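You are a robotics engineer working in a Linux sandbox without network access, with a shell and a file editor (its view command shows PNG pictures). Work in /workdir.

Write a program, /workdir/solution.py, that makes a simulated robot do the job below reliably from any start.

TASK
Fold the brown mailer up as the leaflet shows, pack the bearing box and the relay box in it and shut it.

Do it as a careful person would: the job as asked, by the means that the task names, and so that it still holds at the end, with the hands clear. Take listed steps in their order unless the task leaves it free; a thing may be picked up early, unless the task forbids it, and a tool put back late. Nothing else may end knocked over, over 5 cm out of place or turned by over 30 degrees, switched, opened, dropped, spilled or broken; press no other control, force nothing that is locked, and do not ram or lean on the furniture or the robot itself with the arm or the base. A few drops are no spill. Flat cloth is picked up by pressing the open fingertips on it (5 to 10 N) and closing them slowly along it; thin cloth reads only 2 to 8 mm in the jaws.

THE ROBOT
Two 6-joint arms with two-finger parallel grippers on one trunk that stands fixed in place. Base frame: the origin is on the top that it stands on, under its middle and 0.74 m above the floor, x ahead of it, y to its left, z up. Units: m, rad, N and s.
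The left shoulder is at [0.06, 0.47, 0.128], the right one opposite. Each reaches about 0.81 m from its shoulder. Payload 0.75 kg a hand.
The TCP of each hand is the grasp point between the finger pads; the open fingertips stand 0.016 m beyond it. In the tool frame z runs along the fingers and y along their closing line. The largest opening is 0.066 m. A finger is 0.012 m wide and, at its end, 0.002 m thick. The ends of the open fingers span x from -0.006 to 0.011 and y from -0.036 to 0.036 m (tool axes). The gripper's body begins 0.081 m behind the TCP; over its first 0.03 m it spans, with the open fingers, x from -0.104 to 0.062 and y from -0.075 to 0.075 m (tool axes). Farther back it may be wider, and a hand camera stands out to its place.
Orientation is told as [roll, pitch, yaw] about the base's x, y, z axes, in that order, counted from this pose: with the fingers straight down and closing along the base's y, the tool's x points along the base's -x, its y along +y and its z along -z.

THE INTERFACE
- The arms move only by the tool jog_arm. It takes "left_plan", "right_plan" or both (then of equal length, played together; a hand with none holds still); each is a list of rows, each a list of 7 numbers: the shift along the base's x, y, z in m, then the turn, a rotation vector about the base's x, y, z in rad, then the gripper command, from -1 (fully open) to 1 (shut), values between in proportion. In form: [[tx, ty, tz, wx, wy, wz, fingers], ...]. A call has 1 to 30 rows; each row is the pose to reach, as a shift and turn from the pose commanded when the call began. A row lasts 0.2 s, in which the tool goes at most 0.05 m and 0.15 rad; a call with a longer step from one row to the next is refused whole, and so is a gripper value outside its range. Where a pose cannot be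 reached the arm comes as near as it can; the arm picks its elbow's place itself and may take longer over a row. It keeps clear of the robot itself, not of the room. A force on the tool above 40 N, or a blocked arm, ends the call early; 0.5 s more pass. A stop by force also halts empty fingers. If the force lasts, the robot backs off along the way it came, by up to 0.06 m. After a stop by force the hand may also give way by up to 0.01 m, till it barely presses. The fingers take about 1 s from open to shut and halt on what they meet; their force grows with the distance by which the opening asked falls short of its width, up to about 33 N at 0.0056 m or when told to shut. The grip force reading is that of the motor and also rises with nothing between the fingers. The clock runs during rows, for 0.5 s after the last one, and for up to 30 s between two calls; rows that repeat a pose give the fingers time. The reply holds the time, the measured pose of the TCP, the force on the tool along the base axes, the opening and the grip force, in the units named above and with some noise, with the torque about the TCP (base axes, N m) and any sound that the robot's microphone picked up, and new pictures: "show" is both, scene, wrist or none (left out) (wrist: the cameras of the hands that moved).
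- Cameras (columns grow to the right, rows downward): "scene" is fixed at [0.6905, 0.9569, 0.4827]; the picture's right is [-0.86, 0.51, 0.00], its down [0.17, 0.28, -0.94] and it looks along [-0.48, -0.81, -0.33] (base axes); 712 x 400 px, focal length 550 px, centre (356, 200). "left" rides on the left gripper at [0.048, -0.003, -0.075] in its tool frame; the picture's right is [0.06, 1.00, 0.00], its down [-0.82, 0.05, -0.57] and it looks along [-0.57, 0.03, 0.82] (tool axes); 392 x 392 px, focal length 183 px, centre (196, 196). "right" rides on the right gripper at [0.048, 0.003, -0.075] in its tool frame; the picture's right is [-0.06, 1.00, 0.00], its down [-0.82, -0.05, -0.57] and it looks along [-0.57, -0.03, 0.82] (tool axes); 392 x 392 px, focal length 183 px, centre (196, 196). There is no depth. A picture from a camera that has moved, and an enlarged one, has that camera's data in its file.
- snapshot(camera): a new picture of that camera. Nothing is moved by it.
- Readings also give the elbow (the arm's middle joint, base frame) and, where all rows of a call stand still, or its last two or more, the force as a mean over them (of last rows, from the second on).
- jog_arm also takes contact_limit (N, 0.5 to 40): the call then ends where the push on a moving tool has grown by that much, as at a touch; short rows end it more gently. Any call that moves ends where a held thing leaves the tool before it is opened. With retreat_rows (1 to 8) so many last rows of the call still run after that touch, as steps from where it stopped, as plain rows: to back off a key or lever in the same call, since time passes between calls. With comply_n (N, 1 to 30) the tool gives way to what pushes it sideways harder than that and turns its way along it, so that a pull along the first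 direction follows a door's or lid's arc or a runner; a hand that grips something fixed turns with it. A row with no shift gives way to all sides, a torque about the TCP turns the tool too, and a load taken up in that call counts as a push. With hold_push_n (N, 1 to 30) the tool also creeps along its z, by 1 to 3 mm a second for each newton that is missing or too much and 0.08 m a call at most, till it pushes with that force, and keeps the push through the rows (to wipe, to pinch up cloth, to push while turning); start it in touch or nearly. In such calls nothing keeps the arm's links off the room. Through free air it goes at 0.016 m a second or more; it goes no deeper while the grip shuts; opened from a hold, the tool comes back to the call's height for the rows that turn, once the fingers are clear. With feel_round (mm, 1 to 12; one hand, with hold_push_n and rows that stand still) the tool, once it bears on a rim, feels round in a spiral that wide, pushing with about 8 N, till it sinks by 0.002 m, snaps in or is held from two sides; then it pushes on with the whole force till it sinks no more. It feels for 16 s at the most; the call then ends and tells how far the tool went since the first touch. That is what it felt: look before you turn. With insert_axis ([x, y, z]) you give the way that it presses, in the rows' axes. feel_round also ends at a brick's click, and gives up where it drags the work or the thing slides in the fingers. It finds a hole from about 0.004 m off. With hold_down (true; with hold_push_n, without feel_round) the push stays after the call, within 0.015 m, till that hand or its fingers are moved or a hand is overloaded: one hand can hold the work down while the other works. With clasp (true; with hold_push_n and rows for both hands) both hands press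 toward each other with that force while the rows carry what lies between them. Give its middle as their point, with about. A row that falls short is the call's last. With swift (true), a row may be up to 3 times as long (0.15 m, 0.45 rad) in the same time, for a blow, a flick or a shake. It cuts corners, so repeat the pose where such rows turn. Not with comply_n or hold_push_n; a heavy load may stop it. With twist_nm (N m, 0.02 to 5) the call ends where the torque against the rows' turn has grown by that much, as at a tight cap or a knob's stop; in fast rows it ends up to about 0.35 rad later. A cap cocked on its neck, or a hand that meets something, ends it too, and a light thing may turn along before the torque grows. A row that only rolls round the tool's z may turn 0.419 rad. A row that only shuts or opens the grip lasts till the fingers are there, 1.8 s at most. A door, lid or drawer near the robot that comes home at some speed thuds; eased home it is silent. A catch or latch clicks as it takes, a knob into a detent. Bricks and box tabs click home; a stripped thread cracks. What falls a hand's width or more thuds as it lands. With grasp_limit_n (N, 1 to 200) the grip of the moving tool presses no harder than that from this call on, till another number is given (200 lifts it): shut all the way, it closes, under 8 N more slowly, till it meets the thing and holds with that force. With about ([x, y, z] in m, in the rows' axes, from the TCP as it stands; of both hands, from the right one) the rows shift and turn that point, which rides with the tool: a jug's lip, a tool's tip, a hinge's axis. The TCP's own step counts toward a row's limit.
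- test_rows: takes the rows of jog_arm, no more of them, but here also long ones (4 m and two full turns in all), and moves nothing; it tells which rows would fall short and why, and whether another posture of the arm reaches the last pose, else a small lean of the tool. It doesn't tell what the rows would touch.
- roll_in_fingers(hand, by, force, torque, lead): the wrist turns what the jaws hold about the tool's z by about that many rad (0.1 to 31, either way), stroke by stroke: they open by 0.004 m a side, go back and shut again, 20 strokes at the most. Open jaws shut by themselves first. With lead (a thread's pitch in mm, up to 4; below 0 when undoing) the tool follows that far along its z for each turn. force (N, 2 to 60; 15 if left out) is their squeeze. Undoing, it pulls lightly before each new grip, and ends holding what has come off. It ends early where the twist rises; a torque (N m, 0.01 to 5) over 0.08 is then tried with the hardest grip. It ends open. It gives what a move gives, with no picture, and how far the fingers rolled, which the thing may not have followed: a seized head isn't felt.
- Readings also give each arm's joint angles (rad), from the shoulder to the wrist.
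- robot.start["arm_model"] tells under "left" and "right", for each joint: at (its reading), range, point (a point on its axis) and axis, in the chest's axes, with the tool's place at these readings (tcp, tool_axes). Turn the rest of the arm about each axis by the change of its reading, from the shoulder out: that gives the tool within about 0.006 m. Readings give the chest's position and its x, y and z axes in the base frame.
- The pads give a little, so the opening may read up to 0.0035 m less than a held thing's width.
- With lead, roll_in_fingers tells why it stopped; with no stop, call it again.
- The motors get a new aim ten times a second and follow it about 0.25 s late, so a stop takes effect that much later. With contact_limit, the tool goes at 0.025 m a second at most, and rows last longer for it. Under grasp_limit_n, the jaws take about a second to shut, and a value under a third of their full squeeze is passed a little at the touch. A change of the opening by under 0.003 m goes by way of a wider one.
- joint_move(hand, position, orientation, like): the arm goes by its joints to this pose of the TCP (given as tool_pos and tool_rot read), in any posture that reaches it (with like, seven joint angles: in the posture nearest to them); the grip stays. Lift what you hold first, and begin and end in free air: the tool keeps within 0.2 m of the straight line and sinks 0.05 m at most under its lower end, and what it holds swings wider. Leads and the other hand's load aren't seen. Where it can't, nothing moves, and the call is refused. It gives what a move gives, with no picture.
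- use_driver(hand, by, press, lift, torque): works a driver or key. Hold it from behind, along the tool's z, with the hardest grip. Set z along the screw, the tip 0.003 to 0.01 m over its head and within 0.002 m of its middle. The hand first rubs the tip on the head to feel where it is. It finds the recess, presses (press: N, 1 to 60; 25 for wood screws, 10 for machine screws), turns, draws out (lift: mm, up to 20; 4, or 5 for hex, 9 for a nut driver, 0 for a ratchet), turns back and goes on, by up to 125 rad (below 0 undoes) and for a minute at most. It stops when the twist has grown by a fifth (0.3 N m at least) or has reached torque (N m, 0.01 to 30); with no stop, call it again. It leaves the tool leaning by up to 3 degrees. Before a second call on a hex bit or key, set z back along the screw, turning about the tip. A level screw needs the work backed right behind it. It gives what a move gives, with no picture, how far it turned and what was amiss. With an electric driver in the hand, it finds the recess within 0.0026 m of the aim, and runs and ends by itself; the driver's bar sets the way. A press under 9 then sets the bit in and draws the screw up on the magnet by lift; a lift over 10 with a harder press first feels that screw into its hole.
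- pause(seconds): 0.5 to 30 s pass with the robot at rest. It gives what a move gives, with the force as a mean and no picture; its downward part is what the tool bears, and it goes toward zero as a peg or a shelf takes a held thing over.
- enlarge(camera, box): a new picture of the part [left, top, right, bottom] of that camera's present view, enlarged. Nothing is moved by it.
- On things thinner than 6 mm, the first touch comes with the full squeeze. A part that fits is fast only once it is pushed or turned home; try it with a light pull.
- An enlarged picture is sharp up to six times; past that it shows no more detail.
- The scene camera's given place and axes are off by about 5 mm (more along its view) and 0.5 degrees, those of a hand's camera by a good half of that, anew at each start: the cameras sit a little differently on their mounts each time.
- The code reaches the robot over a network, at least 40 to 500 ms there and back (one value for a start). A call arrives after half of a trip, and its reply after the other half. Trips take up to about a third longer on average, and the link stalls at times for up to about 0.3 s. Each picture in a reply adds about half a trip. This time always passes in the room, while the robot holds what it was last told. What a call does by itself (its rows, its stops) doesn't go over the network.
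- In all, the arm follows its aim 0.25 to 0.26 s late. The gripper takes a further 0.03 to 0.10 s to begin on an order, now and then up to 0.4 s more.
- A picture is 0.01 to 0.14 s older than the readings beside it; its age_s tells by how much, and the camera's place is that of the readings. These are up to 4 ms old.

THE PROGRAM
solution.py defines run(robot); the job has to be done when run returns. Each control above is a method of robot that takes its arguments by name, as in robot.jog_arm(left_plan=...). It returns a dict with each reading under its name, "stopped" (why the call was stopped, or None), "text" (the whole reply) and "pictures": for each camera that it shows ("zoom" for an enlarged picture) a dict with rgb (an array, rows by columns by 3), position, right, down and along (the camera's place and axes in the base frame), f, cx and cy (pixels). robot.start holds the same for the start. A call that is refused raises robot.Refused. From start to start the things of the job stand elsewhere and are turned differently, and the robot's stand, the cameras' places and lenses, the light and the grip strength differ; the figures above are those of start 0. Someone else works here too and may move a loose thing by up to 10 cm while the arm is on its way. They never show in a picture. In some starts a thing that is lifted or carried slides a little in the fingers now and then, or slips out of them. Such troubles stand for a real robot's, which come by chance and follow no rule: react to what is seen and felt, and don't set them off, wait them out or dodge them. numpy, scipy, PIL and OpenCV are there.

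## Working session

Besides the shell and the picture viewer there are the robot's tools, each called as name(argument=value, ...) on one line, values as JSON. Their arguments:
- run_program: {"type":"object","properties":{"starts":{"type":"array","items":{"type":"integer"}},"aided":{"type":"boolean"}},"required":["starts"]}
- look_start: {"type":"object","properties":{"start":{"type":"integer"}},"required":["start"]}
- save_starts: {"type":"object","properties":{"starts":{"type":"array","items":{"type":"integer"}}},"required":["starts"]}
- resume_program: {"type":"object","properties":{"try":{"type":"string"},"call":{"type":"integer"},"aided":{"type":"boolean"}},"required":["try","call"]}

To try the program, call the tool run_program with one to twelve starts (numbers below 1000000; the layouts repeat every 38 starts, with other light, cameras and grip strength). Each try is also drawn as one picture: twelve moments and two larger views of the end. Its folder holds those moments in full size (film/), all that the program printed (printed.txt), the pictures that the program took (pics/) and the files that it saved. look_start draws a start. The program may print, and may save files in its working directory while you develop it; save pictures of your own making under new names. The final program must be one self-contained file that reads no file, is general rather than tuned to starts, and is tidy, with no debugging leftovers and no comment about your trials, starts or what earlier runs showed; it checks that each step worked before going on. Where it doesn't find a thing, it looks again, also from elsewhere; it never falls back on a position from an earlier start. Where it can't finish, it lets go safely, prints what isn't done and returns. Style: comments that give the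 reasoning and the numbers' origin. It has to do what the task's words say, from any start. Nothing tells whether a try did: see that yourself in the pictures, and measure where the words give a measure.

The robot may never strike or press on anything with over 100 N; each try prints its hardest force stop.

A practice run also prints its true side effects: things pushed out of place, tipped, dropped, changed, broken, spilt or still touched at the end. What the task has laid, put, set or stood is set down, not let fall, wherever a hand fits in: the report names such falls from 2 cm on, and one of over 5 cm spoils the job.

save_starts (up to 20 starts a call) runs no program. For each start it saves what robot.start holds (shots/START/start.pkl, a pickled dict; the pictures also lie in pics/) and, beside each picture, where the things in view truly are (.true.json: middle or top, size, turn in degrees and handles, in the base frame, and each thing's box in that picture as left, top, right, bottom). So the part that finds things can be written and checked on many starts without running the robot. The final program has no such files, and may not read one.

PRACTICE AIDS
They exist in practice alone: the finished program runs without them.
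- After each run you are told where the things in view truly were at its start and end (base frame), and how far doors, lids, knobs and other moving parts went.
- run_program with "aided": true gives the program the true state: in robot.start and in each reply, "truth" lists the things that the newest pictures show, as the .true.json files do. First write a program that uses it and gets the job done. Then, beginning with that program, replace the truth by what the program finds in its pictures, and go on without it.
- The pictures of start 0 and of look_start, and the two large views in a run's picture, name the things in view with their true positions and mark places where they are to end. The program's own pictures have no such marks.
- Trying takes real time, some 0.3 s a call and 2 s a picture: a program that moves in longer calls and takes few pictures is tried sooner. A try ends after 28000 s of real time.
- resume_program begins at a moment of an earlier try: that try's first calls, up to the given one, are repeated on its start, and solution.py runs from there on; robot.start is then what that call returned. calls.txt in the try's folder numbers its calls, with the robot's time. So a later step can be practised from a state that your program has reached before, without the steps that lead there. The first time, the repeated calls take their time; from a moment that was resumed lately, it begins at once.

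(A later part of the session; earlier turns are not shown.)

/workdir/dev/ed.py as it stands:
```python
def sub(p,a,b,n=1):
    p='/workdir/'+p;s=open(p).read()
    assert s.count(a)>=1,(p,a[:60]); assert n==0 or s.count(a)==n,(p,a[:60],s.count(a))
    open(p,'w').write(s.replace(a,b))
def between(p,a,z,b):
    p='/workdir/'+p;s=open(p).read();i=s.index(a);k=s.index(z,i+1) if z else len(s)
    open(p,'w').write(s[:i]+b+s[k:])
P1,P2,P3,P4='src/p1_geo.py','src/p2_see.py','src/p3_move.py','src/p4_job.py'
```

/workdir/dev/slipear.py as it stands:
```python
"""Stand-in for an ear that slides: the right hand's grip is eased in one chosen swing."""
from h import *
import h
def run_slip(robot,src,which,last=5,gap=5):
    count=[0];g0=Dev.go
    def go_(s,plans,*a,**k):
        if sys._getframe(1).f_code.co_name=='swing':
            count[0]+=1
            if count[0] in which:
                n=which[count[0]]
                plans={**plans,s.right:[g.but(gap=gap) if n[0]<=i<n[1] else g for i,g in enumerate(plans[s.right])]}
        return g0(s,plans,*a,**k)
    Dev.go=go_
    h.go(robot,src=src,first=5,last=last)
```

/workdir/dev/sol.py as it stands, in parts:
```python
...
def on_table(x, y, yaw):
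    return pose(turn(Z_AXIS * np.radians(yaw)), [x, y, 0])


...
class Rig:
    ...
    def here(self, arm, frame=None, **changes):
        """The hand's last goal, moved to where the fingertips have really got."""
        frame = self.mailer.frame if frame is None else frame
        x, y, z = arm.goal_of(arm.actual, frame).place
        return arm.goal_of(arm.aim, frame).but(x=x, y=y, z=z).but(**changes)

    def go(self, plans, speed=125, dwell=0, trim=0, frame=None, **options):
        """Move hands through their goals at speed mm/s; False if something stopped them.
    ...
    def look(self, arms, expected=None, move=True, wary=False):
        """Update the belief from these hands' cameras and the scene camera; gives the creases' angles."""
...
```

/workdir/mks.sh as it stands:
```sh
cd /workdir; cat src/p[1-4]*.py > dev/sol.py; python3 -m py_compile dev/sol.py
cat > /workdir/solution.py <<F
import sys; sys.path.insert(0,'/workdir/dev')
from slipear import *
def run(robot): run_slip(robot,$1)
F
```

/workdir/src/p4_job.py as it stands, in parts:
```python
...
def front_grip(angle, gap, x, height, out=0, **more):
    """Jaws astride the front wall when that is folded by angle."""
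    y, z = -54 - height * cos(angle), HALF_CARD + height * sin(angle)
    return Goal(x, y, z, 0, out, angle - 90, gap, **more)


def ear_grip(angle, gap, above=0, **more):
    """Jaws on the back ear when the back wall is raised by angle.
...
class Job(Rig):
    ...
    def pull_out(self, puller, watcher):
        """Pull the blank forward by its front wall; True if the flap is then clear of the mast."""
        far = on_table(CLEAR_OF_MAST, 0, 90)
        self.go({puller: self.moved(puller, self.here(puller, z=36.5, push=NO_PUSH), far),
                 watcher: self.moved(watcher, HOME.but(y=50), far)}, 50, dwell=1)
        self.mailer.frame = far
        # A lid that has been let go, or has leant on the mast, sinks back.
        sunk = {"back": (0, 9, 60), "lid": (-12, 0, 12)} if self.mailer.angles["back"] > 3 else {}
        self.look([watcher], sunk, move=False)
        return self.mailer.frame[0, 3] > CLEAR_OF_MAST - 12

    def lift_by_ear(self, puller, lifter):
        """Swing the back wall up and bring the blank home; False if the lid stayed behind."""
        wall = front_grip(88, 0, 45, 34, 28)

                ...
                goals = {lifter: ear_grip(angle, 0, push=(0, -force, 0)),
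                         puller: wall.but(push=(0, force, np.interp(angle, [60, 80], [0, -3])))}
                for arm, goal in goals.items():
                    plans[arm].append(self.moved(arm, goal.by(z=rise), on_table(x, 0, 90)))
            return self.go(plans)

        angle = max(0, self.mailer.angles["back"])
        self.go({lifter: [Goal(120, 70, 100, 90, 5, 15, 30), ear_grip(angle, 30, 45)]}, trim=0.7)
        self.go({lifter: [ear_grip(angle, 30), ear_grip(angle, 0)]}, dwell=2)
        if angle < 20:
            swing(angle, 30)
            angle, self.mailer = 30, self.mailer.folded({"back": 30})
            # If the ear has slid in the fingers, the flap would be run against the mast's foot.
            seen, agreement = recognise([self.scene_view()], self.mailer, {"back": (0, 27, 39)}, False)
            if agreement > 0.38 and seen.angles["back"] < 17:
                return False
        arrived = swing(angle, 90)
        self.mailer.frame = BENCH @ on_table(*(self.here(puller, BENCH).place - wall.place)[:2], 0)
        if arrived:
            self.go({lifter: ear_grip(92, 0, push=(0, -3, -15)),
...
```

resume_program(try="091_start3818", call=197, aided=true)

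```text
start 3818: the program ran to its end; ended at 527 s after 40 calls; force stops 0; side effects: spares mailer front is still touched; picture: runs/119_start3818/film.png
truly, at the start (base frame, m): brown mailer middle [0.132, 0.017, 0.002], turned 103.0 degrees; bearing box middle [0.0, -0.206, 0.008], turned -62.0 degrees; brown mailer inside top [0.128, 0.016, 0.003], turned 103.0 degrees; relay box middle [0.006, 0.328, 0.009], turned -145.0 degrees; brown mailer front wall middle [0.213, 0.036, 0.002], turned to 0.0 degrees (shut 90.0, open 0.0); brown mailer left front ear middle [0.237, -0.075, 0.002], turned to -0.0 degrees (shut 90.0, open 0.0); brown mailer left outer wall middle [0.159, -0.103, 0.002], turned to -0.0 degrees (shut 90.0, open 0.0); brown mailer right front ear middle [0.186, 0.146, 0.002], turned to -0.0 degrees (shut 90.0, open 0.0); brown mailer left wall top middle [0.167, -0.135, 0.002], turned to 0.0 degrees (shut 90.0, open 0.0); brown mailer left inner wall middle [0.174, -0.166, 0.002], turned to 0.0 degrees (shut 90.0, open 0.0); brown mailer right outer wall middle [0.104, 0.137, 0.002], turned to -0.0 degrees (shut 90.0, open 0.0); brown mailer back wall middle [0.05, -0.002, 0.002], turned to -0.0 degrees (shut 90.0, open 0.0); brown mailer left back ear middle [0.077, -0.112, 0.002], turned to 0.0 degrees (shut 90.0, open 0.0); brown mailer right wall top middle [0.097, 0.169, 0.002], turned to 0.0 degrees (shut 90.0, open 0.0); brown mailer right inner wall middle [0.089, 0.2, 0.002], turned to 0.0 degrees (shut 90.0, open 0.0); brown mailer right back ear middle [0.026, 0.109, 0.002], turned to 0.0 degrees (shut 90.0, open 0.0)
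truly, at the end (base frame, m): brown mailer middle [0.337, -0.018, 0.008], turned 95.0 degrees; bearing box middle [0.0, -0.206, 0.008], turned -62.0 degrees; brown mailer inside top [0.333, -0.019, 0.008], turned 95.0 degrees; relay box middle [0.006, 0.328, 0.009], turned -145.0 degrees; brown mailer right front ear middle [0.358, 0.074, 0.041], turned to 92.4 degrees (shut 90.0, open 0.0); brown mailer front wall middle [0.39, -0.013, 0.044], turned to 83.5 degrees (shut 90.0, open 0.0); brown mailer right outer wall middle [0.325, 0.104, 0.006], turned to 0.6 degrees (shut 90.0, open 0.0); brown mailer right wall top middle [0.322, 0.137, 0.006], turned to 1.0 degrees (shut 90.0, open 0.0); brown mailer left back ear middle [0.267, -0.113, 0.028], turned to 95.6 degrees (shut 90.0, open 0.0); brown mailer right back ear middle [0.251, 0.062, 0.026], turned to 95.3 degrees (shut 90.0, open 0.0); brown mailer left front ear middle [0.374, -0.103, 0.044], turned to 94.2 degrees (shut 90.0, open 0.0); brown mailer right inner wall middle [0.318, 0.168, 0.013], turned to 14.7 degrees (shut 90.0, open 0.0); brown mailer back wall middle [0.255, -0.026, 0.004], turned to 15.0 degrees (shut 90.0, open 0.0); brown mailer left inner wall middle [0.354, -0.204, 0.019], turned to 14.2 degrees (shut 90.0, open 0.0); brown mailer left wall top middle [0.352, -0.173, 0.011], turned to 0.9 degrees (shut 90.0, open 0.0); brown mailer left outer wall middle [0.349, -0.141, 0.01], turned to 0.8 degrees (shut 90.0, open 0.0)
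truly, parts that move: brown mailer front wall turns from 90 (shut) to 0 (open) degrees: 0 at the start, 0 to 92.6 on the way, 83.5 at the end; brown mailer left front ear turns from 90 (shut) to 0 (open) degrees: -0 at the start, -0 to 97 on the way, 94.2 at the end; brown mailer left outer wall turns from 90 (shut) to 0 (open) degrees: -0 at the start, -0 to 1.1 on the way, 0.8 at the end; brown mailer right front ear turns from 90 (shut) to 0 (open) degrees: -0 at the start, -0 to 92.5 on the way, 92.4 at the end; brown mailer left wall top turns from 90 (shut) to 0 (open) degrees: 0 at the start, 0 to 1.1 on the way, 0.9 at the end; brown mailer left inner wall turns from 90 (shut) to 0 (open) degrees: 0 at the start, 0 to 14.2 on the way, 14.2 at the end; brown mailer right outer wall turns from 90 (shut) to 0 (open) degrees: -0 at the start, -0 to 0.9 on the way, 0.6 at the end; brown mailer back wall turns from 90 (shut) to 0 (open) degrees: -0 at the start, -0 to 45.2 on the way, 15 at the end
```

```bash
cd /workdir && cat src/p[1-4]*.py > solution.py; for f in runs/118_* runs/119_*; do echo $f; cat $f/out.txt | cut -c1-200; cat $f/log.txt | sed 's/raise_back:[0-9]*.//' | cut -c1-170; done
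```

```text
runs/118_start3818
ok5@230 DONE t=483
== 5 raise the back wall
198 look:826/stand_back:821 +[160 -15 132] e[-1 -1  2] F[ 2  0 -4] w66 -[160  -7 129] e[ 0  0 -1] F[-8 -5 -1] w66 | 
look 201 q0.56 0s M(209 -1 91)  err(0.3 -1.2 0.3) 
202 grip_front:1344 +[ 44 -59  88] e[-1  0  2] F[9 6 0] w30 | 
203 grip_front:1345 +[ 46 -55  33] e[ 1  1 -2] F[0 0 4] w2 |  dM(0 2 -0) t0
204 pull_out:1350 +[  44 -174   38] e[2 0 1] F[9 9 0] w2 -[162 -64 131] e[1 0 1] F[ 8  7 -4] w66 | front=85 dM(-0 -118 -1) t2
look 206 q0.59 0s M(322 1 90)  err(-0.4 2.1 0.1) 
207 lift_by_ear:1376 -[ 91 124  59] e[1 0 3] F[10 -1  1] w30 |  dM(0 0 0) t2
208 lift_by_ear:1377 -[89 88 26] e[-1 -2 -1] F[1 1 4] w2 | bear-=90 dM(1 -2 -1) t2
209 lift_by_ear:1379/swing:1373 +[ 37 -43  39] e[-7 17 -6] F[-2 -1 -8] w2 -[95 55 52] e[  4 -12   0] F[ 9  3 -3] w0 |  dM(-8 20 -1) t1
look 210 q0.57 5s M(292 -11 88) back=0 err(-5.8 13.3 -0.1) bear-:95/91
211 -[ 96  39 112] e[ 1 -1  0] F[11  7 -3] w24 |  dM(-1 -0 -0) t2
212 pull_out:1350 +[ 35 -48  36] e[-1  2 -1] F[0 0 4] w2 -[160  45 128] e[-1  0 -2] F[-10  -8   1] w66 | front=86 dM(-3 -5 1) t1
look 214 q0.61 11s M(310 -11 89) back=0 lid=0 err(-1.2 0.9 0.4) 
215 pull_out:1350 +[ 59 -77  37] e[ 0 -2  1] F[8 9 1] w2 -[149  32 129] e[ 0  1 -1] F[-6 -4 -1] w66 |  dM(10 -20 1) t2
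look 217 q0.60 0s M(329 0 91)  err(0.4 1.5 0.7) 
218 lift_by_ear:1376 -[ 89 125  57] e[-1  1  0] F[11  0  1] w30 |  dM(0 0 0) t2
219 lift_by_ear:1377 -[89 87 25] e[-1 -3 -2] F[1 0 4] w2 |  dM(2 -2 0) t2
220 lift_by_ear:1379/swing:1373 +[ 49 -53  39] e[ 5  0 -7] F[-1 -7 -8] w2 -[92 74 51] e[ 2 -2 -1] F[10  8  0] w2 | front=92 back=24 dM(1 7 2) t5
look 221 q0.59 5s M(373 -9 92) back=25 err(-13.5 -47.4 0.1) front:87/92
222 lift_by_ear:1385/swing:1373 +[50 81 37] e[  4 -18   2] F[ -5 -12   5] w2 -[ 90 174  43] e[  1 -11   5] F[1 3 4] w2 | front=91 back=73 bear-=88 dM(6 133 0) t0
223 lift_by_ear:1385/swing:1373 +[50 95 37] e[ 4 -5  2] F[-1 -8  4] w2 -[ 89 183  41] e[ 1 -2  3] F[9 9 9] w2 | back=79 dM(0 13 0) t0
224 lift_by_ear:1388 +[ 47 -54  37] e[2 1 0] F[-6 -6  0] w2 -[93 21 34] e[ 3 -6 -2] F[18  9 20] w2 | back=93
225 lift_by_ear:1390 +[ 47 -55  37] e[ 1 -1  0] F[-10  -5  -2] w2 -[93 21 34] e[0 0 0] F[-1 -2 25] w2 | front=89
226 +[ 68 -56  85] e[ 0 -2 -2] F[-1  0 -8] w36 | 
227 look:826/stand_back:821 +[156 -43 128] e[ 0 -1 -2] F[-10  -5   0] w66 | 
look 229 q0.49 0s M(179 6 93) back=93 lid=0 err(0.8 -0.2 0.2) bear-:93/89
230 wait:700 | 
runs/119_start3818
  !! 232 lift_by_ear:1385/swing:1373 ['stopped in row 26 (left hand): the arm was blocked; the commanded pose is now the measured']
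FAILED 5 raise the back wall 236 Failed('the back wall is not up')
== 5 raise the back wall
198 look:826/stand_back:821 +[160 -15 132] e[-1 -1  2] F[ 2  0 -4] w66 -[160  -7 129] e[ 0  0 -1] F[-8 -5 -1] w66 | 
look 201 q0.56 0s M(209 -1 91)  err(0.3 -1.2 0.3) 
202 grip_front:1344 +[ 45 -59  88] e[0 0 2] F[9 5 1] w30 | 
203 grip_front:1345 +[ 45 -55  34] e[ 0  1 -1] F[-1 -2  6] w2 |  dM(0 2 -0) t0
204 pull_out:1350 +[  43 -175   38] e[ 1 -1  1] F[9 9 0] w2 -[161 -64 131] e[1 0 1] F[ 8  7 -4] w66 |  dM(-1 -119 -1) t2
look 206 q0.61 0s M(323 -0 90)  err(-0.2 1.5 -0.2) 
207 lift_by_ear:1376 -[ 91 125  59] e[1 0 3] F[10 -1  1] w30 |  dM(0 -1 0) t2
208 lift_by_ear:1377 -[90 87 26] e[ 0 -3 -2] F[2 1 5] w2 | bear-=90 dM(1 -1 -1) t2
209 lift_by_ear:1379/swing:1373 +[ 50 -59  39] e[ 5  0 -7] F[ -4 -11  -7] w2 -[91 67 51] e[ 1 -1 -1] F[11  8 -2] w2 | front=92 back=24 dM(2 0 2) t5
look 210 q0.58 6s M(372 -7 92) back=25 err(-10.7 -45.3 0.7) front:86/92 bear-:95/91
211 lift_by_ear:1385/swing:1373 +[44 88 34] e[-1 -7 -1] F[ -8 -10   0] w2 -[ 91 160  42] e[  0 -17   5] F[-2  0  3] w6 | back=37 bear-=96 dM(-2 148 -0) t5
212 lift_by_ear:1385/swing:1373 +[ 45 100  34] e[ 0  5 -1] F[-7 -7  2] w2 -[ 91 164  36] e[  1 -13  -1] F[10  7  0] w6 | back=40 dM(2 12 -1) t5
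213 lift_by_ear:1388 +[ 45 -53  35] e[0 2 0] F[-9 -9  2] w2 -[91 13 28] e[  1 -14  -9] F[-4 -3  6] w0 | fear-=91 dM(0 2 0) t4
214 lift_by_ear:1390 +[ 45 -53  35] e[0 0 0] F[-7 -5  0] w2 -[87 15 25] e[-4  2 -3] F[11  8 17] w0 | fear-=96 back=44 dM(1 -1 -1) t1
215 +[ 67 -55  81] e[ 2 -2 -4] F[-1  0 -8] w36 | 
216 look:826/stand_back:821 +[162 -53 127] e[ 2 -2 -3] F[-7 -5 -2] w66 | 
look 218 q0.57 1s M(166 1 90) back=46 lid=10 err(-0.2 0.2 0.6) lid:10/1
219 grip_front:1344 +[ 44 -50  88] e[-1  2  1] F[9 4 1] w30 | 
220 grip_front:1345 +[ 46 -55  34] e[ 1 -2 -1] F[0 0 5] w2 | 
221 -[86 -2 82] e[-1  1 -2] F[-15  -4   1] w24 |  dM(0 -1 1) t1
222 pull_out:1350 +[  47 -217   39] e[ 0 -1  3] F[9 9 1] w2 -[ 159 -112  128] e[-1  0 -2] F[-9 -7  2] w66 | front=85 back=20 dM(-1 -163 0) t7
look 224 q0.55 12s M(311 -6 90) back=15 lid=3 err(-6.1 18.2 0.9) back:15/20
225 pull_out:1350 +[ 58 -89  39] e[ 0 -1  2] F[8 9 0] w2 -[154  34 128] e[ 0  0 -2] F[-4 -3  0] w66 | front=84 dM(5 -17 0) t9
look 227 q0.49 12s M(331 4 91) back=14 lid=2 err(-1.2 15.9 0.6) front:89/84 back:14/20 inner+:19/15
228 lift_by_ear:1376 -[ 89 110  71] e[-1  0  0] F[9 0 0] w30 |  dM(-1 0 0) t9
229 lift_by_ear:1377 -[91 82 34] e[ 1 -1 -1] F[-2  0  3] w0 |  dM(0 0 0) t9
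230 lift_by_ear:1379/swing:1373 +[ 33 -36  42] e[-7 16 -3] F[-1 -1 -7] w2 -[99 64 52] e[  6 -13   0] F[ 7  3 -3] w0 |  dM(-11 40 -2) t4
look 231 q0.40 6s M(293 -23 89) back=18 err(-16.5 14.3 1.0) front:88/83 back:18/22 inner+:19/15
232 lift_by_ear:1385/swing:1373 +[64 -1 48] e[  21 -102   12] F[6 4 1] w2 -[ 92 136  51] e[  0 -50  13] F[-2 -1  0] w0 | front=86 back=15 lid=9 dM(19 22 12) t7 !!
233 -[109  62 118] e[-3 -3  7] F[-1 -1 -8] w24 |  dM(-1 0 0) t7
234 pull_out:1350 +[  14 -103   46] e[-8  4 10] F[8 9 0] w2 -[179  -4 139] e[-4 -3  9] F[-9 -9  1] w66 | front=84 dM(-35 -36 -4) t8
look 236 q0.56 12s M(305 -21 97) back=10 lid=8 err(-2.8 22.9 0.6) front:88/84 back:10/15 inner+:19/15
```

```bash
cd /workdir && python3 - <<'E'
import sys; sys.path.insert(0,'dev')
from ed import *
sub(P4,"""        self.look([watcher], sunk, move=False)
""","""        self.look([watcher], sunk, move=False)
        # A floor that tilts at the table's edge is seen too far back; the hand on its wall knows better.
        error = self.here(puller).y - front_grip(86, 0, 45, 34).y
        if error < -6 and puller.width > 1:
            self.mailer.frame = self.mailer.frame @ on_table(0, error, 0)
""")
sub(P4,"""        self.go({lifter: [ear_grip(angle, 30), ear_grip(angle, 0)]}, dwell=2)
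""","""        self.go({lifter: [ear_grip(angle, 30), ear_grip(angle, 0)]}, dwell=2)
        if lifter.width < 0.8:      # card reads about 2 mm
            return False
""")
E
grep -ah "lift_by_ear:[0-9]* -\[\|raise_back:[0-9]* -\[" runs/0[6-9]*/log.txt runs/1*/log.txt | grep -ao " w[0-9] " | sort | uniq -c; sh mks.sh "'091_start3818',{2:(14,40)},5"
```

```text
      1  w0 
     64  w2 
```

resume_program(try="091_start3818", call=197, aided=true)

```text
start 3818: the program ran to its end; ended at 506 s after 41 calls; force stops 0; side effects: spares mailer left back ear is still touched; picture: runs/120_start3818/film.png
truly, at the start (base frame, m): brown mailer middle [0.132, 0.017, 0.002], turned 103.0 degrees; bearing box middle [0.0, -0.206, 0.008], turned -62.0 degrees; brown mailer inside top [0.128, 0.016, 0.003], turned 103.0 degrees; relay box middle [0.006, 0.328, 0.009], turned -145.0 degrees; brown mailer front wall middle [0.213, 0.036, 0.002], turned to 0.0 degrees (shut 90.0, open 0.0); brown mailer left front ear middle [0.237, -0.075, 0.002], turned to -0.0 degrees (shut 90.0, open 0.0); brown mailer left outer wall middle [0.159, -0.103, 0.002], turned to -0.0 degrees (shut 90.0, open 0.0); brown mailer right front ear middle [0.186, 0.146, 0.002], turned to -0.0 degrees (shut 90.0, open 0.0); brown mailer left wall top middle [0.167, -0.135, 0.002], turned to 0.0 degrees (shut 90.0, open 0.0); brown mailer left inner wall middle [0.174, -0.166, 0.002], turned to 0.0 degrees (shut 90.0, open 0.0); brown mailer right outer wall middle [0.104, 0.137, 0.002], turned to -0.0 degrees (shut 90.0, open 0.0); brown mailer back wall middle [0.05, -0.002, 0.002], turned to -0.0 degrees (shut 90.0, open 0.0); brown mailer left back ear middle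 [0.077, -0.112, 0.002], turned to 0.0 degrees (shut 90.0, open 0.0); brown mailer right wall top middle [0.097, 0.169, 0.002], turned to 0.0 degrees (shut 90.0, open 0.0); brown mailer right inner wall middle [0.089, 0.2, 0.002], turned to 0.0 degrees (shut 90.0, open 0.0); brown mailer right back ear middle [0.026, 0.109, 0.002], turned to 0.0 degrees (shut 90.0, open 0.0)
truly, at the end (base frame, m): brown mailer middle [0.185, 0.002, 0.002], turned 90.0 degrees; bearing box middle [0.0, -0.206, 0.008], turned -62.0 degrees; brown mailer inside top [0.181, 0.002, 0.003], turned 90.0 degrees; relay box middle [0.006, 0.328, 0.009], turned -145.0 degrees; brown mailer left back ear middle [0.157, -0.088, 0.029], turned to 90.6 degrees (shut 90.0, open 0.0); brown mailer left front ear middle [0.217, -0.086, 0.03], turned to 94.3 degrees (shut 90.0, open 0.0); brown mailer left outer wall middle [0.186, -0.121, 0.002], turned to 0.8 degrees (shut 90.0, open 0.0); brown mailer left lid wing middle [0.138, -0.102, 0.113], turned to 0.7 degrees (shut 90.0, open 0.0); brown mailer left wall top middle [0.186, -0.154, 0.002], turned to 0.9 degrees (shut 90.0, open 0.0); brown mailer back wall middle [0.133, 0.002, 0.031], turned to 92.6 degrees (shut 90.0, open 0.0); brown mailer left inner wall middle [0.187, -0.185, 0.01], turned to 14.2 degrees (shut 90.0, open 0.0); brown mailer right lid wing middle [0.136, 0.105, 0.113], turned to 0.5 degrees (shut 90.0, open 0.0); brown mailer front wall middle [0.24, 0.003, 0.031], turned to 88.3 degrees (shut 90.0, open 0.0); brown mailer lid middle [0.137, 0.002, 0.113], turned to 0.3 degrees (shut 90.0, open 0.0); brown mailer right front ear middle [0.216, 0.091, 0.03], turned to 92.4 degrees (shut 90.0, open 0.0); brown mailer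 right inner wall middle [0.184, 0.189, 0.011], turned to 14.7 degrees (shut 90.0, open 0.0)
truly, parts that move: brown mailer front wall turns from 90 (shut) to 0 (open) degrees: 0 at the start, 0 to 92.6 on the way, 88.3 at the end; brown mailer left front ear turns from 90 (shut) to 0 (open) degrees: -0 at the start, -0 to 96.7 on the way, 94.3 at the end; brown mailer left outer wall turns from 90 (shut) to 0 (open) degrees: -0 at the start, -0 to 1.2 on the way, 0.8 at the end; brown mailer right front ear turns from 90 (shut) to 0 (open) degrees: -0 at the start, -0 to 92.5 on the way, 92.4 at the end; brown mailer left wall top turns from 90 (shut) to 0 (open) degrees: 0 at the start, 0 to 1.1 on the way, 0.9 at the end; brown mailer left inner wall turns from 90 (shut) to 0 (open) degrees: 0 at the start, 0 to 14.2 on the way, 14.2 at the end; brown mailer right outer wall turns from 90 (shut) to 0 (open) degrees: -0 at the start, -0 to 1 on the way, 0.6 at the end; brown mailer back wall turns from 90 (shut) to 0 (open) degrees: -0 at the start, -0 to 92.6 on the way, 92.6 at the end
```

```bash
cd /workdir && cat src/p[1-4]*.py > solution.py; for f in runs/120_*; do echo $f; cat $f/out.txt | cut -c1-200; cat $f/log.txt | sed 's/raise_back:[0-9]*.//' | cut -c1-170 | tail -n +15; done
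```

```text
runs/120_start3818
ok5@237 DONE t=505
214 lift_by_ear:1396 +[ 45 -51  34] e[0 0 0] F[-12  -6   0] w2 -[88 15 25] e[-3  2 -3] F[11  9 17] w0 | fear-=95 back=45 dM(1 -1 -1) t1
215 +[ 67 -53  81] e[ 1 -2 -3] F[-4 -2 -6] w36 | 
216 look:826/stand_back:821 +[161 -53 126] e[ 2 -1 -4] F[-6 -4 -3] w66 | 
look 218 q0.49 0s M(162 1 89) back=53 lid=0 err(0.4 0.5 0.3) front:89/93 back:53/46 bear-:95/91
219 grip_front:1344 +[ 45 -55  88] e[0 1 2] F[8 4 1] w30 | 
220 grip_front:1345 +[ 45 -55  34] e[ 0  0 -2] F[3 0 4] w2 | back=46
221 -[87 -5 81] e[ 0  2 -3] F[-15  -3   0] w24 | fear-=97 back=43 dM(1 -1 1) t4
222 pull_out:1350 +[  47 -223   39] e[ 0 -1  2] F[9 9 0] w2 -[ 159 -117  127] e[-1  0 -3] F[-6 -5 -2] w66 | front=82 fear-=94 back=21 dM(-2 -166 0) t7
look 224 q0.49 12s M(316 0 90) back=14 lid=3 err(-0.0 12.3 0.6) front:88/82 back:14/21 bear-:95/91 inner+:18/15
225 lift_by_ear:1380 -[ 90 111  71] e[ 0  2 -1] F[12  1  0] w30 |  dM(-1 -1 -1) t7
226 lift_by_ear:1381 -[91 81 33] e[ 1 -2 -2] F[2 0 5] w2 |  dM(1 -1 -0) t7
227 lift_by_ear:1385/swing:1377 +[ 47 -53  43] e[ 2  0 -3] F[ -4 -12  -6] w2 -[94 70 51] e[ 3 -4 -1] F[11  7 -2] w2 | front=86 back=33 dM(-0 4 2) t3
look 228 q0.52 6s M(321 -5 92) back=32 err(-4.6 5.6 1.2) bear-:95/91 inner+:18/15
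229 lift_by_ear:1391/swing:1377 +[49 84 34] e[  5 -17  -2] F[ -6 -12   1] w2 -[ 92 167  47] e[  1 -15   9] F[ 1  2 10] w2 | front=90 back=75 bear-=88 dM(6 136 -0) t0
230 lift_by_ear:1391/swing:1377 +[48 97 34] e[ 3 -3 -2] F[ -7 -11   3] w2 -[ 91 179  45] e[ 0 -4  7] F[14 10 10] w2 | back=81 bear-=90 dM(-1 15 -0) t0
231 lift_by_ear:1394 +[ 45 -55  34] e[0 0 0] F[-5 -6  1] w2 -[93 18 37] e[ 3 -9  0] F[20 10 23] w2 | back=93
232 lift_by_ear:1396 +[ 46 -56  34] e[ 1 -1  0] F[-3 -1 -2] w2 -[92 17 37] e[0 0 0] F[15  8 21] w2 | 
233 +[ 66 -57  81] e[ 0 -1 -3] F[-2 -1 -7] w36 | 
234 look:826/stand_back:821 +[158 -45 128] e[ 2 -1 -2] F[-6 -4 -3] w66 | 
look 236 q0.47 1s M(177 5 91) back=93 lid=0 err(0.9 -0.4 0.7) bear-:95/90
237 wait:700 | 
```

```bash
cd /workdir && cat src/p[1-4]*.py > solution.py; awk 'length>110' solution.py; python3 -m py_compile solution.py; python3 -m pyflakes solution.py 2>&1 | head; grep -n "print(\|open(\|pickle\|truth\|^import\|^from" solution.py; grep -n -i "trial\|earlier run\|start [0-9]" solution.py; sed -n 1,32p solution.py; cp solution.py dev/sol_121.py
```

```text
python3.13: No module named pyflakes
16:import re
17:from collections import namedtuple
19:import cv2
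20:import numpy as np
21:from scipy.optimize import least_squares
22:from scipy.spatial.transform import Rotation
1782:        print("The mailer is folded, packed and shut.")
1784:        print("Stopped: %s. Not done: %s." % (trouble, "; ".join(name for name, _ in steps)))
1788:        print("The hands could not be taken away: %s" % trouble)
"""Fold the roll-end mailer, pack the two small boxes in it and shut it.

Inside this file lengths are in mm, angles in degrees and forces in N, except
for the arms' joint angles (rad). The mailer's frame has its origin on the table
under the middle of the floor, x along the floor and y toward the lid. Of two
like parts, "+" is the one at +x, which the left hand works on.

Card springs back by about half of a fold, or by 0.4 of it if the fold is held
for 10 to 20 s. So a panel that has to stand by itself is folded far past square.

A jointed model of the mailer is fitted to the pictures before and after every
step. All fingertip goals are told in that model's frame and follow from its
measures: side walls at x = 85 to 95, front and back wall at y = -54 and 54,
all about 60 high, and a lid 105 long.
"""
import re
from collections import namedtuple

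import cv2
import numpy as np
from scipy.optimize import least_squares
from scipy.spatial.transform import Rotation


class Failed(Exception):
    """A step did not work and cannot be put right."""


# ------------------------------------------------------------------ geometry

X_AXIS, Y_AXIS, Z_AXIS = np.eye(3)
```

run_program(starts=[11404,11410,11422,11402,11405,11408,11411,11416,11419,11426,11429,11435], aided=false)

```text
start 11404: the program ran to its end; ended at 872 s after 441 calls; force stops 0; side effects: none; picture: runs/121_start11404/film.png
truly, at the start (base frame, m): brown mailer middle [0.229, -0.033, 0.002], turned 63.0 degrees; bearing box middle [0.037, -0.208, 0.008], turned 58.0 degrees; brown mailer inside top [0.225, -0.032, 0.003], turned 63.0 degrees; relay box middle [0.181, 0.291, 0.009], turned -88.0 degrees; brown mailer right inner wall middle [0.314, 0.134, 0.002], turned to 0.0 degrees (shut 90.0, open 0.0); brown mailer right wall top middle [0.299, 0.106, 0.002], turned to 0.0 degrees (shut 90.0, open 0.0); brown mailer right outer wall middle [0.285, 0.076, 0.002], turned to -0.0 degrees (shut 90.0, open 0.0); brown mailer right front ear middle [0.354, 0.031, 0.002], turned to -0.0 degrees (shut 90.0, open 0.0); brown mailer left front ear middle [0.251, -0.172, 0.002], turned to -0.0 degrees (shut 90.0, open 0.0); brown mailer right back ear middle [0.207, 0.105, 0.002], turned to 0.0 degrees (shut 90.0, open 0.0); brown mailer front wall middle [0.303, -0.071, 0.002], turned to 0.0 degrees (shut 90.0, open 0.0); brown mailer left outer wall middle [0.173, -0.143, 0.002], turned to -0.0 degrees (shut 90.0, open 0.0); brown mailer left wall top middle [0.159, -0.172, 0.002], turned to 0.0 degrees (shut 90.0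, open 0.0); brown mailer left inner wall middle [0.144, -0.201, 0.002], turned to 0.0 degrees (shut 90.0, open 0.0); brown mailer right lid wing middle [0.128, 0.134, 0.002], turned to 0.0 degrees (shut 90.0, open 0.0); brown mailer left back ear middle [0.104, -0.098, 0.002], turned to 0.0 degrees (shut 90.0, open 0.0)
truly, at the end (base frame, m): brown mailer middle [0.223, -0.018, 0.002], turned 86.0 degrees; brown mailer left wall top middle [0.217, -0.108, 0.061], turned to 88.7 degrees (shut 90.0, open 0.0); brown mailer right wall top middle [0.228, 0.072, 0.06], turned to 92.4 degrees (shut 90.0, open 0.0); brown mailer left outer wall middle [0.217, -0.112, 0.031], turned to 89.5 degrees (shut 90.0, open 0.0); brown mailer left lid wing middle [0.216, -0.098, 0.037], turned to 94.4 degrees (shut 90.0, open 0.0); brown mailer left inner wall middle [0.217, -0.105, 0.032], turned to 90.6 degrees (shut 90.0, open 0.0); brown mailer right outer wall middle [0.229, 0.075, 0.031], turned to 89.5 degrees (shut 90.0, open 0.0); brown mailer right lid wing middle [0.226, 0.062, 0.037], turned to 94.5 degrees (shut 90.0, open 0.0); brown mailer right inner wall middle [0.228, 0.068, 0.031], turned to 86.9 degrees (shut 90.0, open 0.0); brown mailer lid middle [0.221, -0.018, 0.059], turned to 92.3 degrees (shut 90.0, open 0.0); brown mailer tuck flap middle [0.273, -0.021, 0.031], turned to 87.1 degrees (shut 90.0, open 0.0); brown mailer front wall middle [0.276, -0.022, 0.031], turned to 90.8 degrees (shut 90.0, open 0.0); brown mailer back wall middle [0.169, -0.015, 0.031], turned to 89.7 degrees (shut 90.0, open 0.0)
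truly, parts that move: brown mailer right inner wall turns from 90 (shut) to 0 (open) degrees: 0 at the start, 0 to 108.5 on the way, 86.9 at the end; brown mailer right wall top turns from 90 (shut) to 0 (open) degrees: 0 at the start, 0 to 97.9 on the way, 92.4 at the end; brown mailer right outer wall turns from 90 (shut) to 0 (open) degrees: -0 at the start, -0.2 to 90.5 on the way, 89.5 at the end; brown mailer right front ear turns from 90 (shut) to 0 (open) degrees: -0 at the start, -34.8 to 156.1 on the way, 89.5 at the end; brown mailer left front ear turns from 90 (shut) to 0 (open) degrees: -0 at the start, -34.8 to 157.9 on the way, 89.5 at the end; brown mailer right back ear turns from 90 (shut) to 0 (open) degrees: 0 at the start, 0 to 172 on the way, 89.5 at the end; brown mailer front wall turns from 90 (shut) to 0 (open) degrees: 0 at the start, 0 to 150 on the way, 90.8 at the end; brown mailer left outer wall turns from 90 (shut) to 0 (open) degrees: -0 at the start, -1.1 to 90.6 on the way, 89.5 at the end
The mailer is folded, packed and shut.

start 11410: the program ran to its end; ended at 706 s after 350 calls; force stops 0; side effects: spare bearing was dropped, not set down; bearing box was let fall 7 cm into its place; picture: runs/121_start11410/film.png
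truly, at the start (base frame, m): brown mailer middle [0.227, -0.049, 0.002], turned 66.0 degrees; bearing box middle [0.149, -0.353, 0.008], turned -23.0 degrees; brown mailer inside top [0.224, -0.048, 0.003], turned 66.0 degrees; relay box middle [0.131, 0.211, 0.009], turned 179.0 degrees; brown mailer right front ear middle [0.349, 0.021, 0.002], turned to -0.0 degrees (shut 90.0, open 0.0); brown mailer right outer wall middle [0.277, 0.063, 0.002], turned to -0.0 degrees (shut 90.0, open 0.0); brown mailer right wall top middle [0.291, 0.093, 0.002], turned to 0.0 degrees (shut 90.0, open 0.0); brown mailer front wall middle [0.304, -0.083, 0.002], turned to 0.0 degrees (shut 90.0, open 0.0); brown mailer right inner wall middle [0.304, 0.123, 0.002], turned to 0.0 degrees (shut 90.0, open 0.0); brown mailer right back ear middle [0.198, 0.088, 0.002], turned to 0.0 degrees (shut 90.0, open 0.0); brown mailer back wall middle [0.151, -0.015, 0.002], turned to -0.0 degrees (shut 90.0, open 0.0); brown mailer left front ear middle [0.256, -0.186, 0.002], turned to -0.0 degrees (shut 90.0, open 0.0); brown mailer left outer wall middle [0.178, -0.162, 0.002], turned to -0.0 degrees (shut 90.0, open 0.0); brown mailer right lid wing middle [0.118, 0.113, 0.002], turned to 0.0 degrees (shut 90.0, open 0.0); brown mailer lid middle [0.076, 0.018, 0.002], turned to -0.0 degrees (shut 90.0, open 0.0); brown mailer left wall top middle [0.164, -0.192, 0.002], turned to 0.0 degrees (shut 90.0, open 0.0)
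truly, at the end (base frame, m): brown mailer middle [0.211, 0.002, 0.002], turned 89.0 degrees; bearing box middle [0.213, -0.117, 0.008], turned 0.0 degrees; brown mailer inside top [0.207, 0.002, 0.003], turned 89.0 degrees; relay box middle [0.135, 0.278, 0.009], turned 178.0 degrees; brown mailer right lid wing middle [0.15, 0.107, 0.113], turned to 0.6 degrees (shut 90.0, open 0.0); brown mailer left lid wing middle [0.146, -0.1, 0.113], turned to 0.4 degrees (shut 90.0, open 0.0); brown mailer right wall top middle [0.213, 0.093, 0.06], turned to 92.9 degrees (shut 90.0, open 0.0); brown mailer left wall top middle [0.21, -0.088, 0.061], turned to 88.7 degrees (shut 90.0, open 0.0); brown mailer right outer wall middle [0.213, 0.096, 0.031], turned to 89.5 degrees (shut 90.0, open 0.0); brown mailer left outer wall middle [0.21, -0.091, 0.031], turned to 89.5 degrees (shut 90.0, open 0.0); brown mailer left front ear middle [0.242, -0.088, 0.031], turned to 89.4 degrees (shut 90.0, open 0.0); brown mailer left inner wall middle [0.21, -0.084, 0.032], turned to 90.6 degrees (shut 90.0, open 0.0); brown mailer right inner wall middle [0.213, 0.089, 0.031], turned to 86.4 degrees (shut 90.0, open 0.0); brown mailer right front ear middle [0.245, 0.092, 0.031], turned to 89.4 degrees (shut 90.0, open 0.0); brown mailer right back ear middle [0.18, 0.093, 0.032], turned to 89.4 degrees (shut 90.0, open 0.0); brown mailer left back ear middle [0.177, -0.087, 0.032], turned to 89.4 degrees (shut 90.0, open 0.0)
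truly, parts that move: brown mailer right front ear turns from 90 (shut) to 0 (open) degrees: -0 at the start, -42.4 to 157.5 on the way, 89.4 at the end; brown mailer right outer wall turns from 90 (shut) to 0 (open) degrees: -0 at the start, -0.2 to 90.6 on the way, 89.5 at the end; brown mailer right wall top turns from 90 (shut) to 0 (open) degrees: 0 at the start, 0 to 97.9 on the way, 92.9 at the end; brown mailer front wall turns from 90 (shut) to 0 (open) degrees: 0 at the start, 0 to 151.9 on the way, 86.4 at the end; brown mailer right inner wall turns from 90 (shut) to 0 (open) degrees: 0 at the start, -0.1 to 109.3 on the way, 86.4 at the end; brown mailer right back ear turns from 90 (shut) to 0 (open) degrees: 0 at the start, 0 to 172 on the way, 89.4 at the end; brown mailer back wall turns from 90 (shut) to 0 (open) degrees: -0 at the start, -0.1 to 92.6 on the way, 85.1 at the end; brown mailer left front ear turns from 90 (shut) to 0 (open) degrees: -0 at the start, -42.4 to 158.6 on the way, 89.4 at the end
Stopped: the bearing box was not found. Not done: pack the boxes; fold the wings; fold the tuck flap; lower the lid; tuck the flap in; press the mailer shut.

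start 11422: the program ran to its end; ended at 860 s after 440 calls; force stops 0; side effects: none; picture: runs/121_start11422/film.png
truly, at the start (base frame, m): brown mailer middle [0.297, 0.073, 0.002], turned 86.0 degrees; bearing box middle [0.1, -0.18, 0.008], turned 107.0 degrees; brown mailer inside top [0.293, 0.073, 0.003], turned 86.0 degrees; relay box middle [0.008, 0.225, 0.009], turned 177.0 degrees; brown mailer left outer wall middle [0.287, -0.05, 0.002], turned to -0.0 degrees (shut 90.0, open 0.0); brown mailer left wall top middle [0.285, -0.083, 0.002], turned to 0.0 degrees (shut 90.0, open 0.0); brown mailer left inner wall middle [0.282, -0.115, 0.002], turned to 0.0 degrees (shut 90.0, open 0.0); brown mailer left back ear middle [0.206, -0.034, 0.002], turned to 0.0 degrees (shut 90.0, open 0.0); brown mailer left front ear middle [0.37, -0.047, 0.002], turned to -0.0 degrees (shut 90.0, open 0.0); brown mailer back wall middle [0.213, 0.079, 0.002], turned to -0.0 degrees (shut 90.0, open 0.0); brown mailer front wall middle [0.379, 0.066, 0.002], turned to 0.0 degrees (shut 90.0, open 0.0); brown mailer left lid wing middle [0.123, -0.018, 0.002], turned to 0.0 degrees (shut 90.0, open 0.0); brown mailer right inner wall middle [0.311, 0.26, 0.002], turned to 0.0 degrees (shut 90.0, open 0.0); brown mailer right wall top middle [0.308, 0.228, 0.002], turned to 0.0 degrees (shut 90.0, open 0.0); brown mailer right outer wall middle [0.306, 0.195, 0.002], turned to -0.0 degrees (shut 90.0, open 0.0); brown mailer right front ear middle [0.387, 0.18, 0.002], turned to -0.0 degrees (shut 90.0, open 0.0)
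truly, at the end (base frame, m): brown mailer left wall top middle [0.212, -0.098, 0.06], turned to 93.4 degrees (shut 90.0, open 0.0); brown mailer right wall top middle [0.23, 0.082, 0.061], turned to 90.8 degrees (shut 90.0, open 0.0); brown mailer left outer wall middle [0.211, -0.101, 0.031], turned to 89.5 degrees (shut 90.0, open 0.0); brown mailer left lid wing middle [0.21, -0.087, 0.037], turned to 95.0 degrees (shut 90.0, open 0.0); brown mailer left inner wall middle [0.212, -0.094, 0.031], turned to 85.9 degrees (shut 90.0, open 0.0); brown mailer right outer wall middle [0.23, 0.085, 0.031], turned to 89.5 degrees (shut 90.0, open 0.0); brown mailer right lid wing middle [0.226, 0.072, 0.037], turned to 94.8 degrees (shut 90.0, open 0.0); brown mailer right inner wall middle [0.23, 0.078, 0.031], turned to 88.5 degrees (shut 90.0, open 0.0); brown mailer lid middle [0.219, -0.008, 0.059], turned to 92.9 degrees (shut 90.0, open 0.0); brown mailer front wall middle [0.274, -0.013, 0.031], turned to 91.3 degrees (shut 90.0, open 0.0); brown mailer back wall middle [0.167, -0.002, 0.031], turned to 89.3 degrees (shut 90.0, open 0.0); leaflet middle [-0.165, 0.015, 0.133], turned 91.0 degrees
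truly, parts that move: brown mailer left outer wall turns from 90 (shut) to 0 (open) degrees: -0 at the start, -0.2 to 90.7 on the way, 89.5 at the end; brown mailer left wall top turns from 90 (shut) to 0 (open) degrees: 0 at the start, 0 to 94.5 on the way, 93.4 at the end; brown mailer left inner wall turns from 90 (shut) to 0 (open) degrees: 0 at the start, 0 to 111.1 on the way, 85.9 at the end; brown mailer left back ear turns from 90 (shut) to 0 (open) degrees: 0 at the start, 0 to 172 on the way, 89.5 at the end; brown mailer left front ear turns from 90 (shut) to 0 (open) degrees: -0 at the start, -37.4 to 157.1 on the way, 89.5 at the end; brown mailer back wall turns from 90 (shut) to 0 (open) degrees: -0 at the start, -0.1 to 92.6 on the way, 89.3 at the end; brown mailer front wall turns from 90 (shut) to 0 (open) degrees: 0 at the start, 0 to 150.7 on the way, 91.3 at the end; brown mailer left lid wing turns from 90 (shut) to 0 (open) degrees: 0 at the start, 0 to 172 on the way, 95 at the end
The mailer is folded, packed and shut.

start 11402: the program ran to its end; ended at 887 s after 414 calls; force stops 0; side effects: none; picture: runs/121_start11402/film.png
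truly, at the start (base frame, m): brown mailer middle [0.16, -0.004, 0.002], turned 99.0 degrees; bearing box middle [0.03, -0.255, 0.008], turned -55.0 degrees; brown mailer inside top [0.156, -0.004, 0.003], turned 99.0 degrees; relay box middle [0.026, 0.191, 0.009], turned -130.0 degrees; brown mailer right front ear middle [0.223, 0.122, 0.002], turned to -0.0 degrees (shut 90.0, open 0.0); brown mailer front wall middle [0.242, 0.009, 0.002], turned to 0.0 degrees (shut 90.0, open 0.0); brown mailer left front ear middle [0.259, -0.103, 0.002], turned to -0.0 degrees (shut 90.0, open 0.0); brown mailer left inner wall middle [0.189, -0.189, 0.002], turned to 0.0 degrees (shut 90.0, open 0.0); brown mailer left wall top middle [0.184, -0.158, 0.002], turned to 0.0 degrees (shut 90.0, open 0.0); brown mailer right outer wall middle [0.14, 0.118, 0.002], turned to -0.0 degrees (shut 90.0, open 0.0); brown mailer left outer wall middle [0.179, -0.125, 0.002], turned to -0.0 degrees (shut 90.0, open 0.0); brown mailer right wall top middle [0.135, 0.15, 0.002], turned to 0.0 degrees (shut 90.0, open 0.0); brown mailer right inner wall middle [0.13, 0.182, 0.002], turned to 0.0 degrees (shut 90.0, open 0.0); brown mailer right back ear middle [0.06, 0.095, 0.002], turned to 0.0 degrees (shut 90.0, open 0.0); brown mailer left back ear middle [0.097, -0.129, 0.002], turned to 0.0 degrees (shut 90.0, open 0.0); brown mailer back wall middle [0.077, -0.017, 0.002], turned to -0.0 degrees (shut 90.0, open 0.0)
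truly, at the end (base frame, m): brown mailer middle [0.216, -0.008, 0.002], turned 87.0 degrees; brown mailer left wall top middle [0.21, -0.099, 0.06], turned to 93.1 degrees (shut 90.0, open 0.0); brown mailer right wall top middle [0.221, 0.082, 0.061], turned to 87.7 degrees (shut 90.0, open 0.0); brown mailer left outer wall middle [0.21, -0.102, 0.031], turned to 89.5 degrees (shut 90.0, open 0.0); brown mailer left lid wing middle [0.208, -0.088, 0.037], turned to 94.8 degrees (shut 90.0, open 0.0); brown mailer left inner wall middle [0.211, -0.095, 0.031], turned to 86.2 degrees (shut 90.0, open 0.0); brown mailer right outer wall middle [0.221, 0.085, 0.031], turned to 89.5 degrees (shut 90.0, open 0.0); brown mailer right lid wing middle [0.218, 0.072, 0.037], turned to 95.0 degrees (shut 90.0, open 0.0); brown mailer right inner wall middle [0.221, 0.078, 0.032], turned to 91.6 degrees (shut 90.0, open 0.0); brown mailer right front ear middle [0.251, 0.08, 0.029], turned to 89.5 degrees (shut 90.0, open 0.0); brown mailer lid middle [0.214, -0.008, 0.059], turned to 92.8 degrees (shut 90.0, open 0.0); brown mailer tuck flap middle [0.266, -0.011, 0.031], turned to 86.7 degrees (shut 90.0, open 0.0); brown mailer front wall middle [0.269, -0.012, 0.031], turned to 91.2 degrees (shut 90.0, open 0.0); brown mailer back wall middle [0.162, -0.005, 0.031], turned to 89.3 degrees (shut 90.0, open 0.0)
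truly, parts that move: brown mailer right front ear turns from 90 (shut) to 0 (open) degrees: -0 at the start, -42.3 to 158.3 on the way, 89.5 at the end; brown mailer front wall turns from 90 (shut) to 0 (open) degrees: 0 at the start, 0 to 151.9 on the way, 91.2 at the end; brown mailer left front ear turns from 90 (shut) to 0 (open) degrees: -0 at the start, -42.3 to 158.2 on the way, 89.5 at the end; brown mailer left inner wall turns from 90 (shut) to 0 (open) degrees: 0 at the start, 0 to 110.4 on the way, 86.2 at the end; brown mailer left wall top turns from 90 (shut) to 0 (open) degrees: 0 at the start, 0 to 94.2 on the way, 93.1 at the end; brown mailer right outer wall turns from 90 (shut) to 0 (open) degrees: -0 at the start, -0.6 to 90.5 on the way, 89.5 at the end; brown mailer left outer wall turns from 90 (shut) to 0 (open) degrees: -0 at the start, -0.2 to 90.6 on the way, 89.5 at the end; brown mailer right wall top turns from 90 (shut) to 0 (open) degrees: 0 at the start, 0 to 98 on the way, 87.7 at the end
The mailer is folded, packed and shut.

start 11405: the program ran to its end; ended at 1004 s after 487 calls; force stops 0; side effects: none; picture: runs/121_start11405/film.png
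truly, at the start (base frame, m): brown mailer middle [0.142, -0.005, 0.002], turned -95.0 degrees; bearing box middle [0.232, 0.26, 0.008], turned -59.0 degrees; brown mailer inside top [0.146, -0.005, 0.003], turned -95.0 degrees; relay box middle [0.235, -0.252, 0.009], turned 166.0 degrees; brown mailer right lid wing middle [0.298, -0.123, 0.002], turned to 0.0 degrees (shut 90.0, open 0.0); brown mailer right back ear middle [0.214, -0.126, 0.002], turned to 0.0 degrees (shut 90.0, open 0.0); leaflet middle [0.513, -0.084, 0.133], turned -98.0 degrees; brown mailer lid middle [0.307, -0.02, 0.002], turned to -0.0 degrees (shut 90.0, open 0.0); brown mailer tuck flap middle [0.385, -0.027, 0.002], turned to -0.0 degrees (shut 90.0, open 0.0); brown mailer back wall middle [0.226, -0.013, 0.002], turned to -0.0 degrees (shut 90.0, open 0.0); brown mailer right outer wall middle [0.131, -0.128, 0.002], turned to -0.0 degrees (shut 90.0, open 0.0); brown mailer right wall top middle [0.128, -0.16, 0.002], turned to 0.0 degrees (shut 90.0, open 0.0); brown mailer right inner wall middle [0.125, -0.192, 0.002], turned to 0.0 degrees (shut 90.0, open 0.0); brown mailer left back ear middle [0.234, 0.101, 0.002], turned to 0.0 degrees (shut 90.0, open 0.0); brown mailer left lid wing middle [0.317, 0.083, 0.002], turned to 0.0 degrees (shut 90.0, open 0.0); brown mailer left outer wall middle [0.153, 0.117, 0.002], turned to -0.0 degrees (shut 90.0, open 0.0)
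truly, at the end (base frame, m): brown mailer middle [0.214, -0.003, 0.002], turned 84.0 degrees; brown mailer right wall top middle [0.223, 0.086, 0.06], turned to 91.5 degrees (shut 90.0, open 0.0); brown mailer left wall top middle [0.204, -0.093, 0.06], turned to 93.3 degrees (shut 90.0, open 0.0); brown mailer right outer wall middle [0.223, 0.09, 0.031], turned to 89.5 degrees (shut 90.0, open 0.0); brown mailer left outer wall middle [0.204, -0.096, 0.031], turned to 89.5 degrees (shut 90.0, open 0.0); brown mailer right lid wing middle [0.219, 0.077, 0.037], turned to 94.9 degrees (shut 90.0, open 0.0); brown mailer left lid wing middle [0.203, -0.083, 0.037], turned to 94.9 degrees (shut 90.0, open 0.0); brown mailer right inner wall middle [0.222, 0.083, 0.031], turned to 87.8 degrees (shut 90.0, open 0.0); brown mailer left inner wall middle [0.205, -0.089, 0.031], turned to 86.0 degrees (shut 90.0, open 0.0); brown mailer lid middle [0.211, -0.003, 0.059], turned to 92.7 degrees (shut 90.0, open 0.0); brown mailer front wall middle [0.267, -0.009, 0.031], turned to 91.2 degrees (shut 90.0, open 0.0); brown mailer back wall middle [0.16, 0.002, 0.031], turned to 89.4 degrees (shut 90.0, open 0.0); leaflet middle [0.513, -0.084, 0.133], turned -98.0 degrees; marker pen middle [0.548, -0.39, 0.009], turned -70.0 degrees
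truly, parts that move: brown mailer right lid wing turns from 90 (shut) to 0 (open) degrees: 0 at the start, 0 to 172 on the way, 94.9 at the end; brown mailer right back ear turns from 90 (shut) to 0 (open) degrees: 0 at the start, 0 to 172 on the way, 89.5 at the end; brown mailer lid turns from 90 (shut) to 0 (open) degrees: -0 at the start, -14.1 to 97.3 on the way, 92.7 at the end; brown mailer tuck flap turns from 90 (shut) to 0 (open) degrees: -0 at the start, -0 to 106.2 on the way, 86.7 at the end; brown mailer back wall turns from 90 (shut) to 0 (open) degrees: -0 at the start, -0.2 to 92.6 on the way, 89.4 at the end; brown mailer right outer wall turns from 90 (shut) to 0 (open) degrees: -0 at the start, -0.2 to 90.6 on the way, 89.5 at the end; brown mailer right wall top turns from 90 (shut) to 0 (open) degrees: 0 at the start, 0 to 98 on the way, 91.5 at the end; brown mailer right inner wall turns from 90 (shut) to 0 (open) degrees: 0 at the start, 0 to 108.4 on the way, 87.8 at the end
The mailer is folded, packed and shut.

start 11408: the program ran to its end; ended at 906 s after 457 calls; force stops 0; side effects: none; picture: runs/121_start11408/film.png
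truly, at the start (base frame, m): brown mailer middle [0.195, -0.059, 0.002], turned 77.0 degrees; bearing box middle [0.026, -0.217, 0.008], turned 175.0 degrees; brown mailer inside top [0.191, -0.058, 0.003], turned 77.0 degrees; relay box middle [0.277, 0.245, 0.009], turned 84.0 degrees; brown mailer right front ear middle [0.3, 0.034, 0.002], turned to -0.0 degrees (shut 90.0, open 0.0); brown mailer right inner wall middle [0.237, 0.125, 0.002], turned to 0.0 degrees (shut 90.0, open 0.0); brown mailer right wall top middle [0.23, 0.093, 0.002], turned to 0.0 degrees (shut 90.0, open 0.0); brown mailer right outer wall middle [0.222, 0.061, 0.002], turned to -0.0 degrees (shut 90.0, open 0.0); brown mailer left front ear middle [0.249, -0.188, 0.002], turned to -0.0 degrees (shut 90.0, open 0.0); brown mailer front wall middle [0.276, -0.077, 0.002], turned to 0.0 degrees (shut 90.0, open 0.0); brown mailer right back ear middle [0.14, 0.071, 0.002], turned to 0.0 degrees (shut 90.0, open 0.0); brown mailer left outer wall middle [0.167, -0.178, 0.002], turned to -0.0 degrees (shut 90.0, open 0.0); brown mailer left wall top middle [0.16, -0.211, 0.002], turned to 0.0 degrees (shut 90.0, open 0.0); brown mailer left inner wall middle [0.153, -0.242, 0.002], turned to 0.0 degrees (shut 90.0, open 0.0); brown mailer back wall middle [0.113, -0.04, 0.002], turned to -0.0 degrees (shut 90.0, open 0.0); brown mailer left back ear middle [0.089, -0.151, 0.002], turned to 0.0 degrees (shut 90.0, open 0.0)
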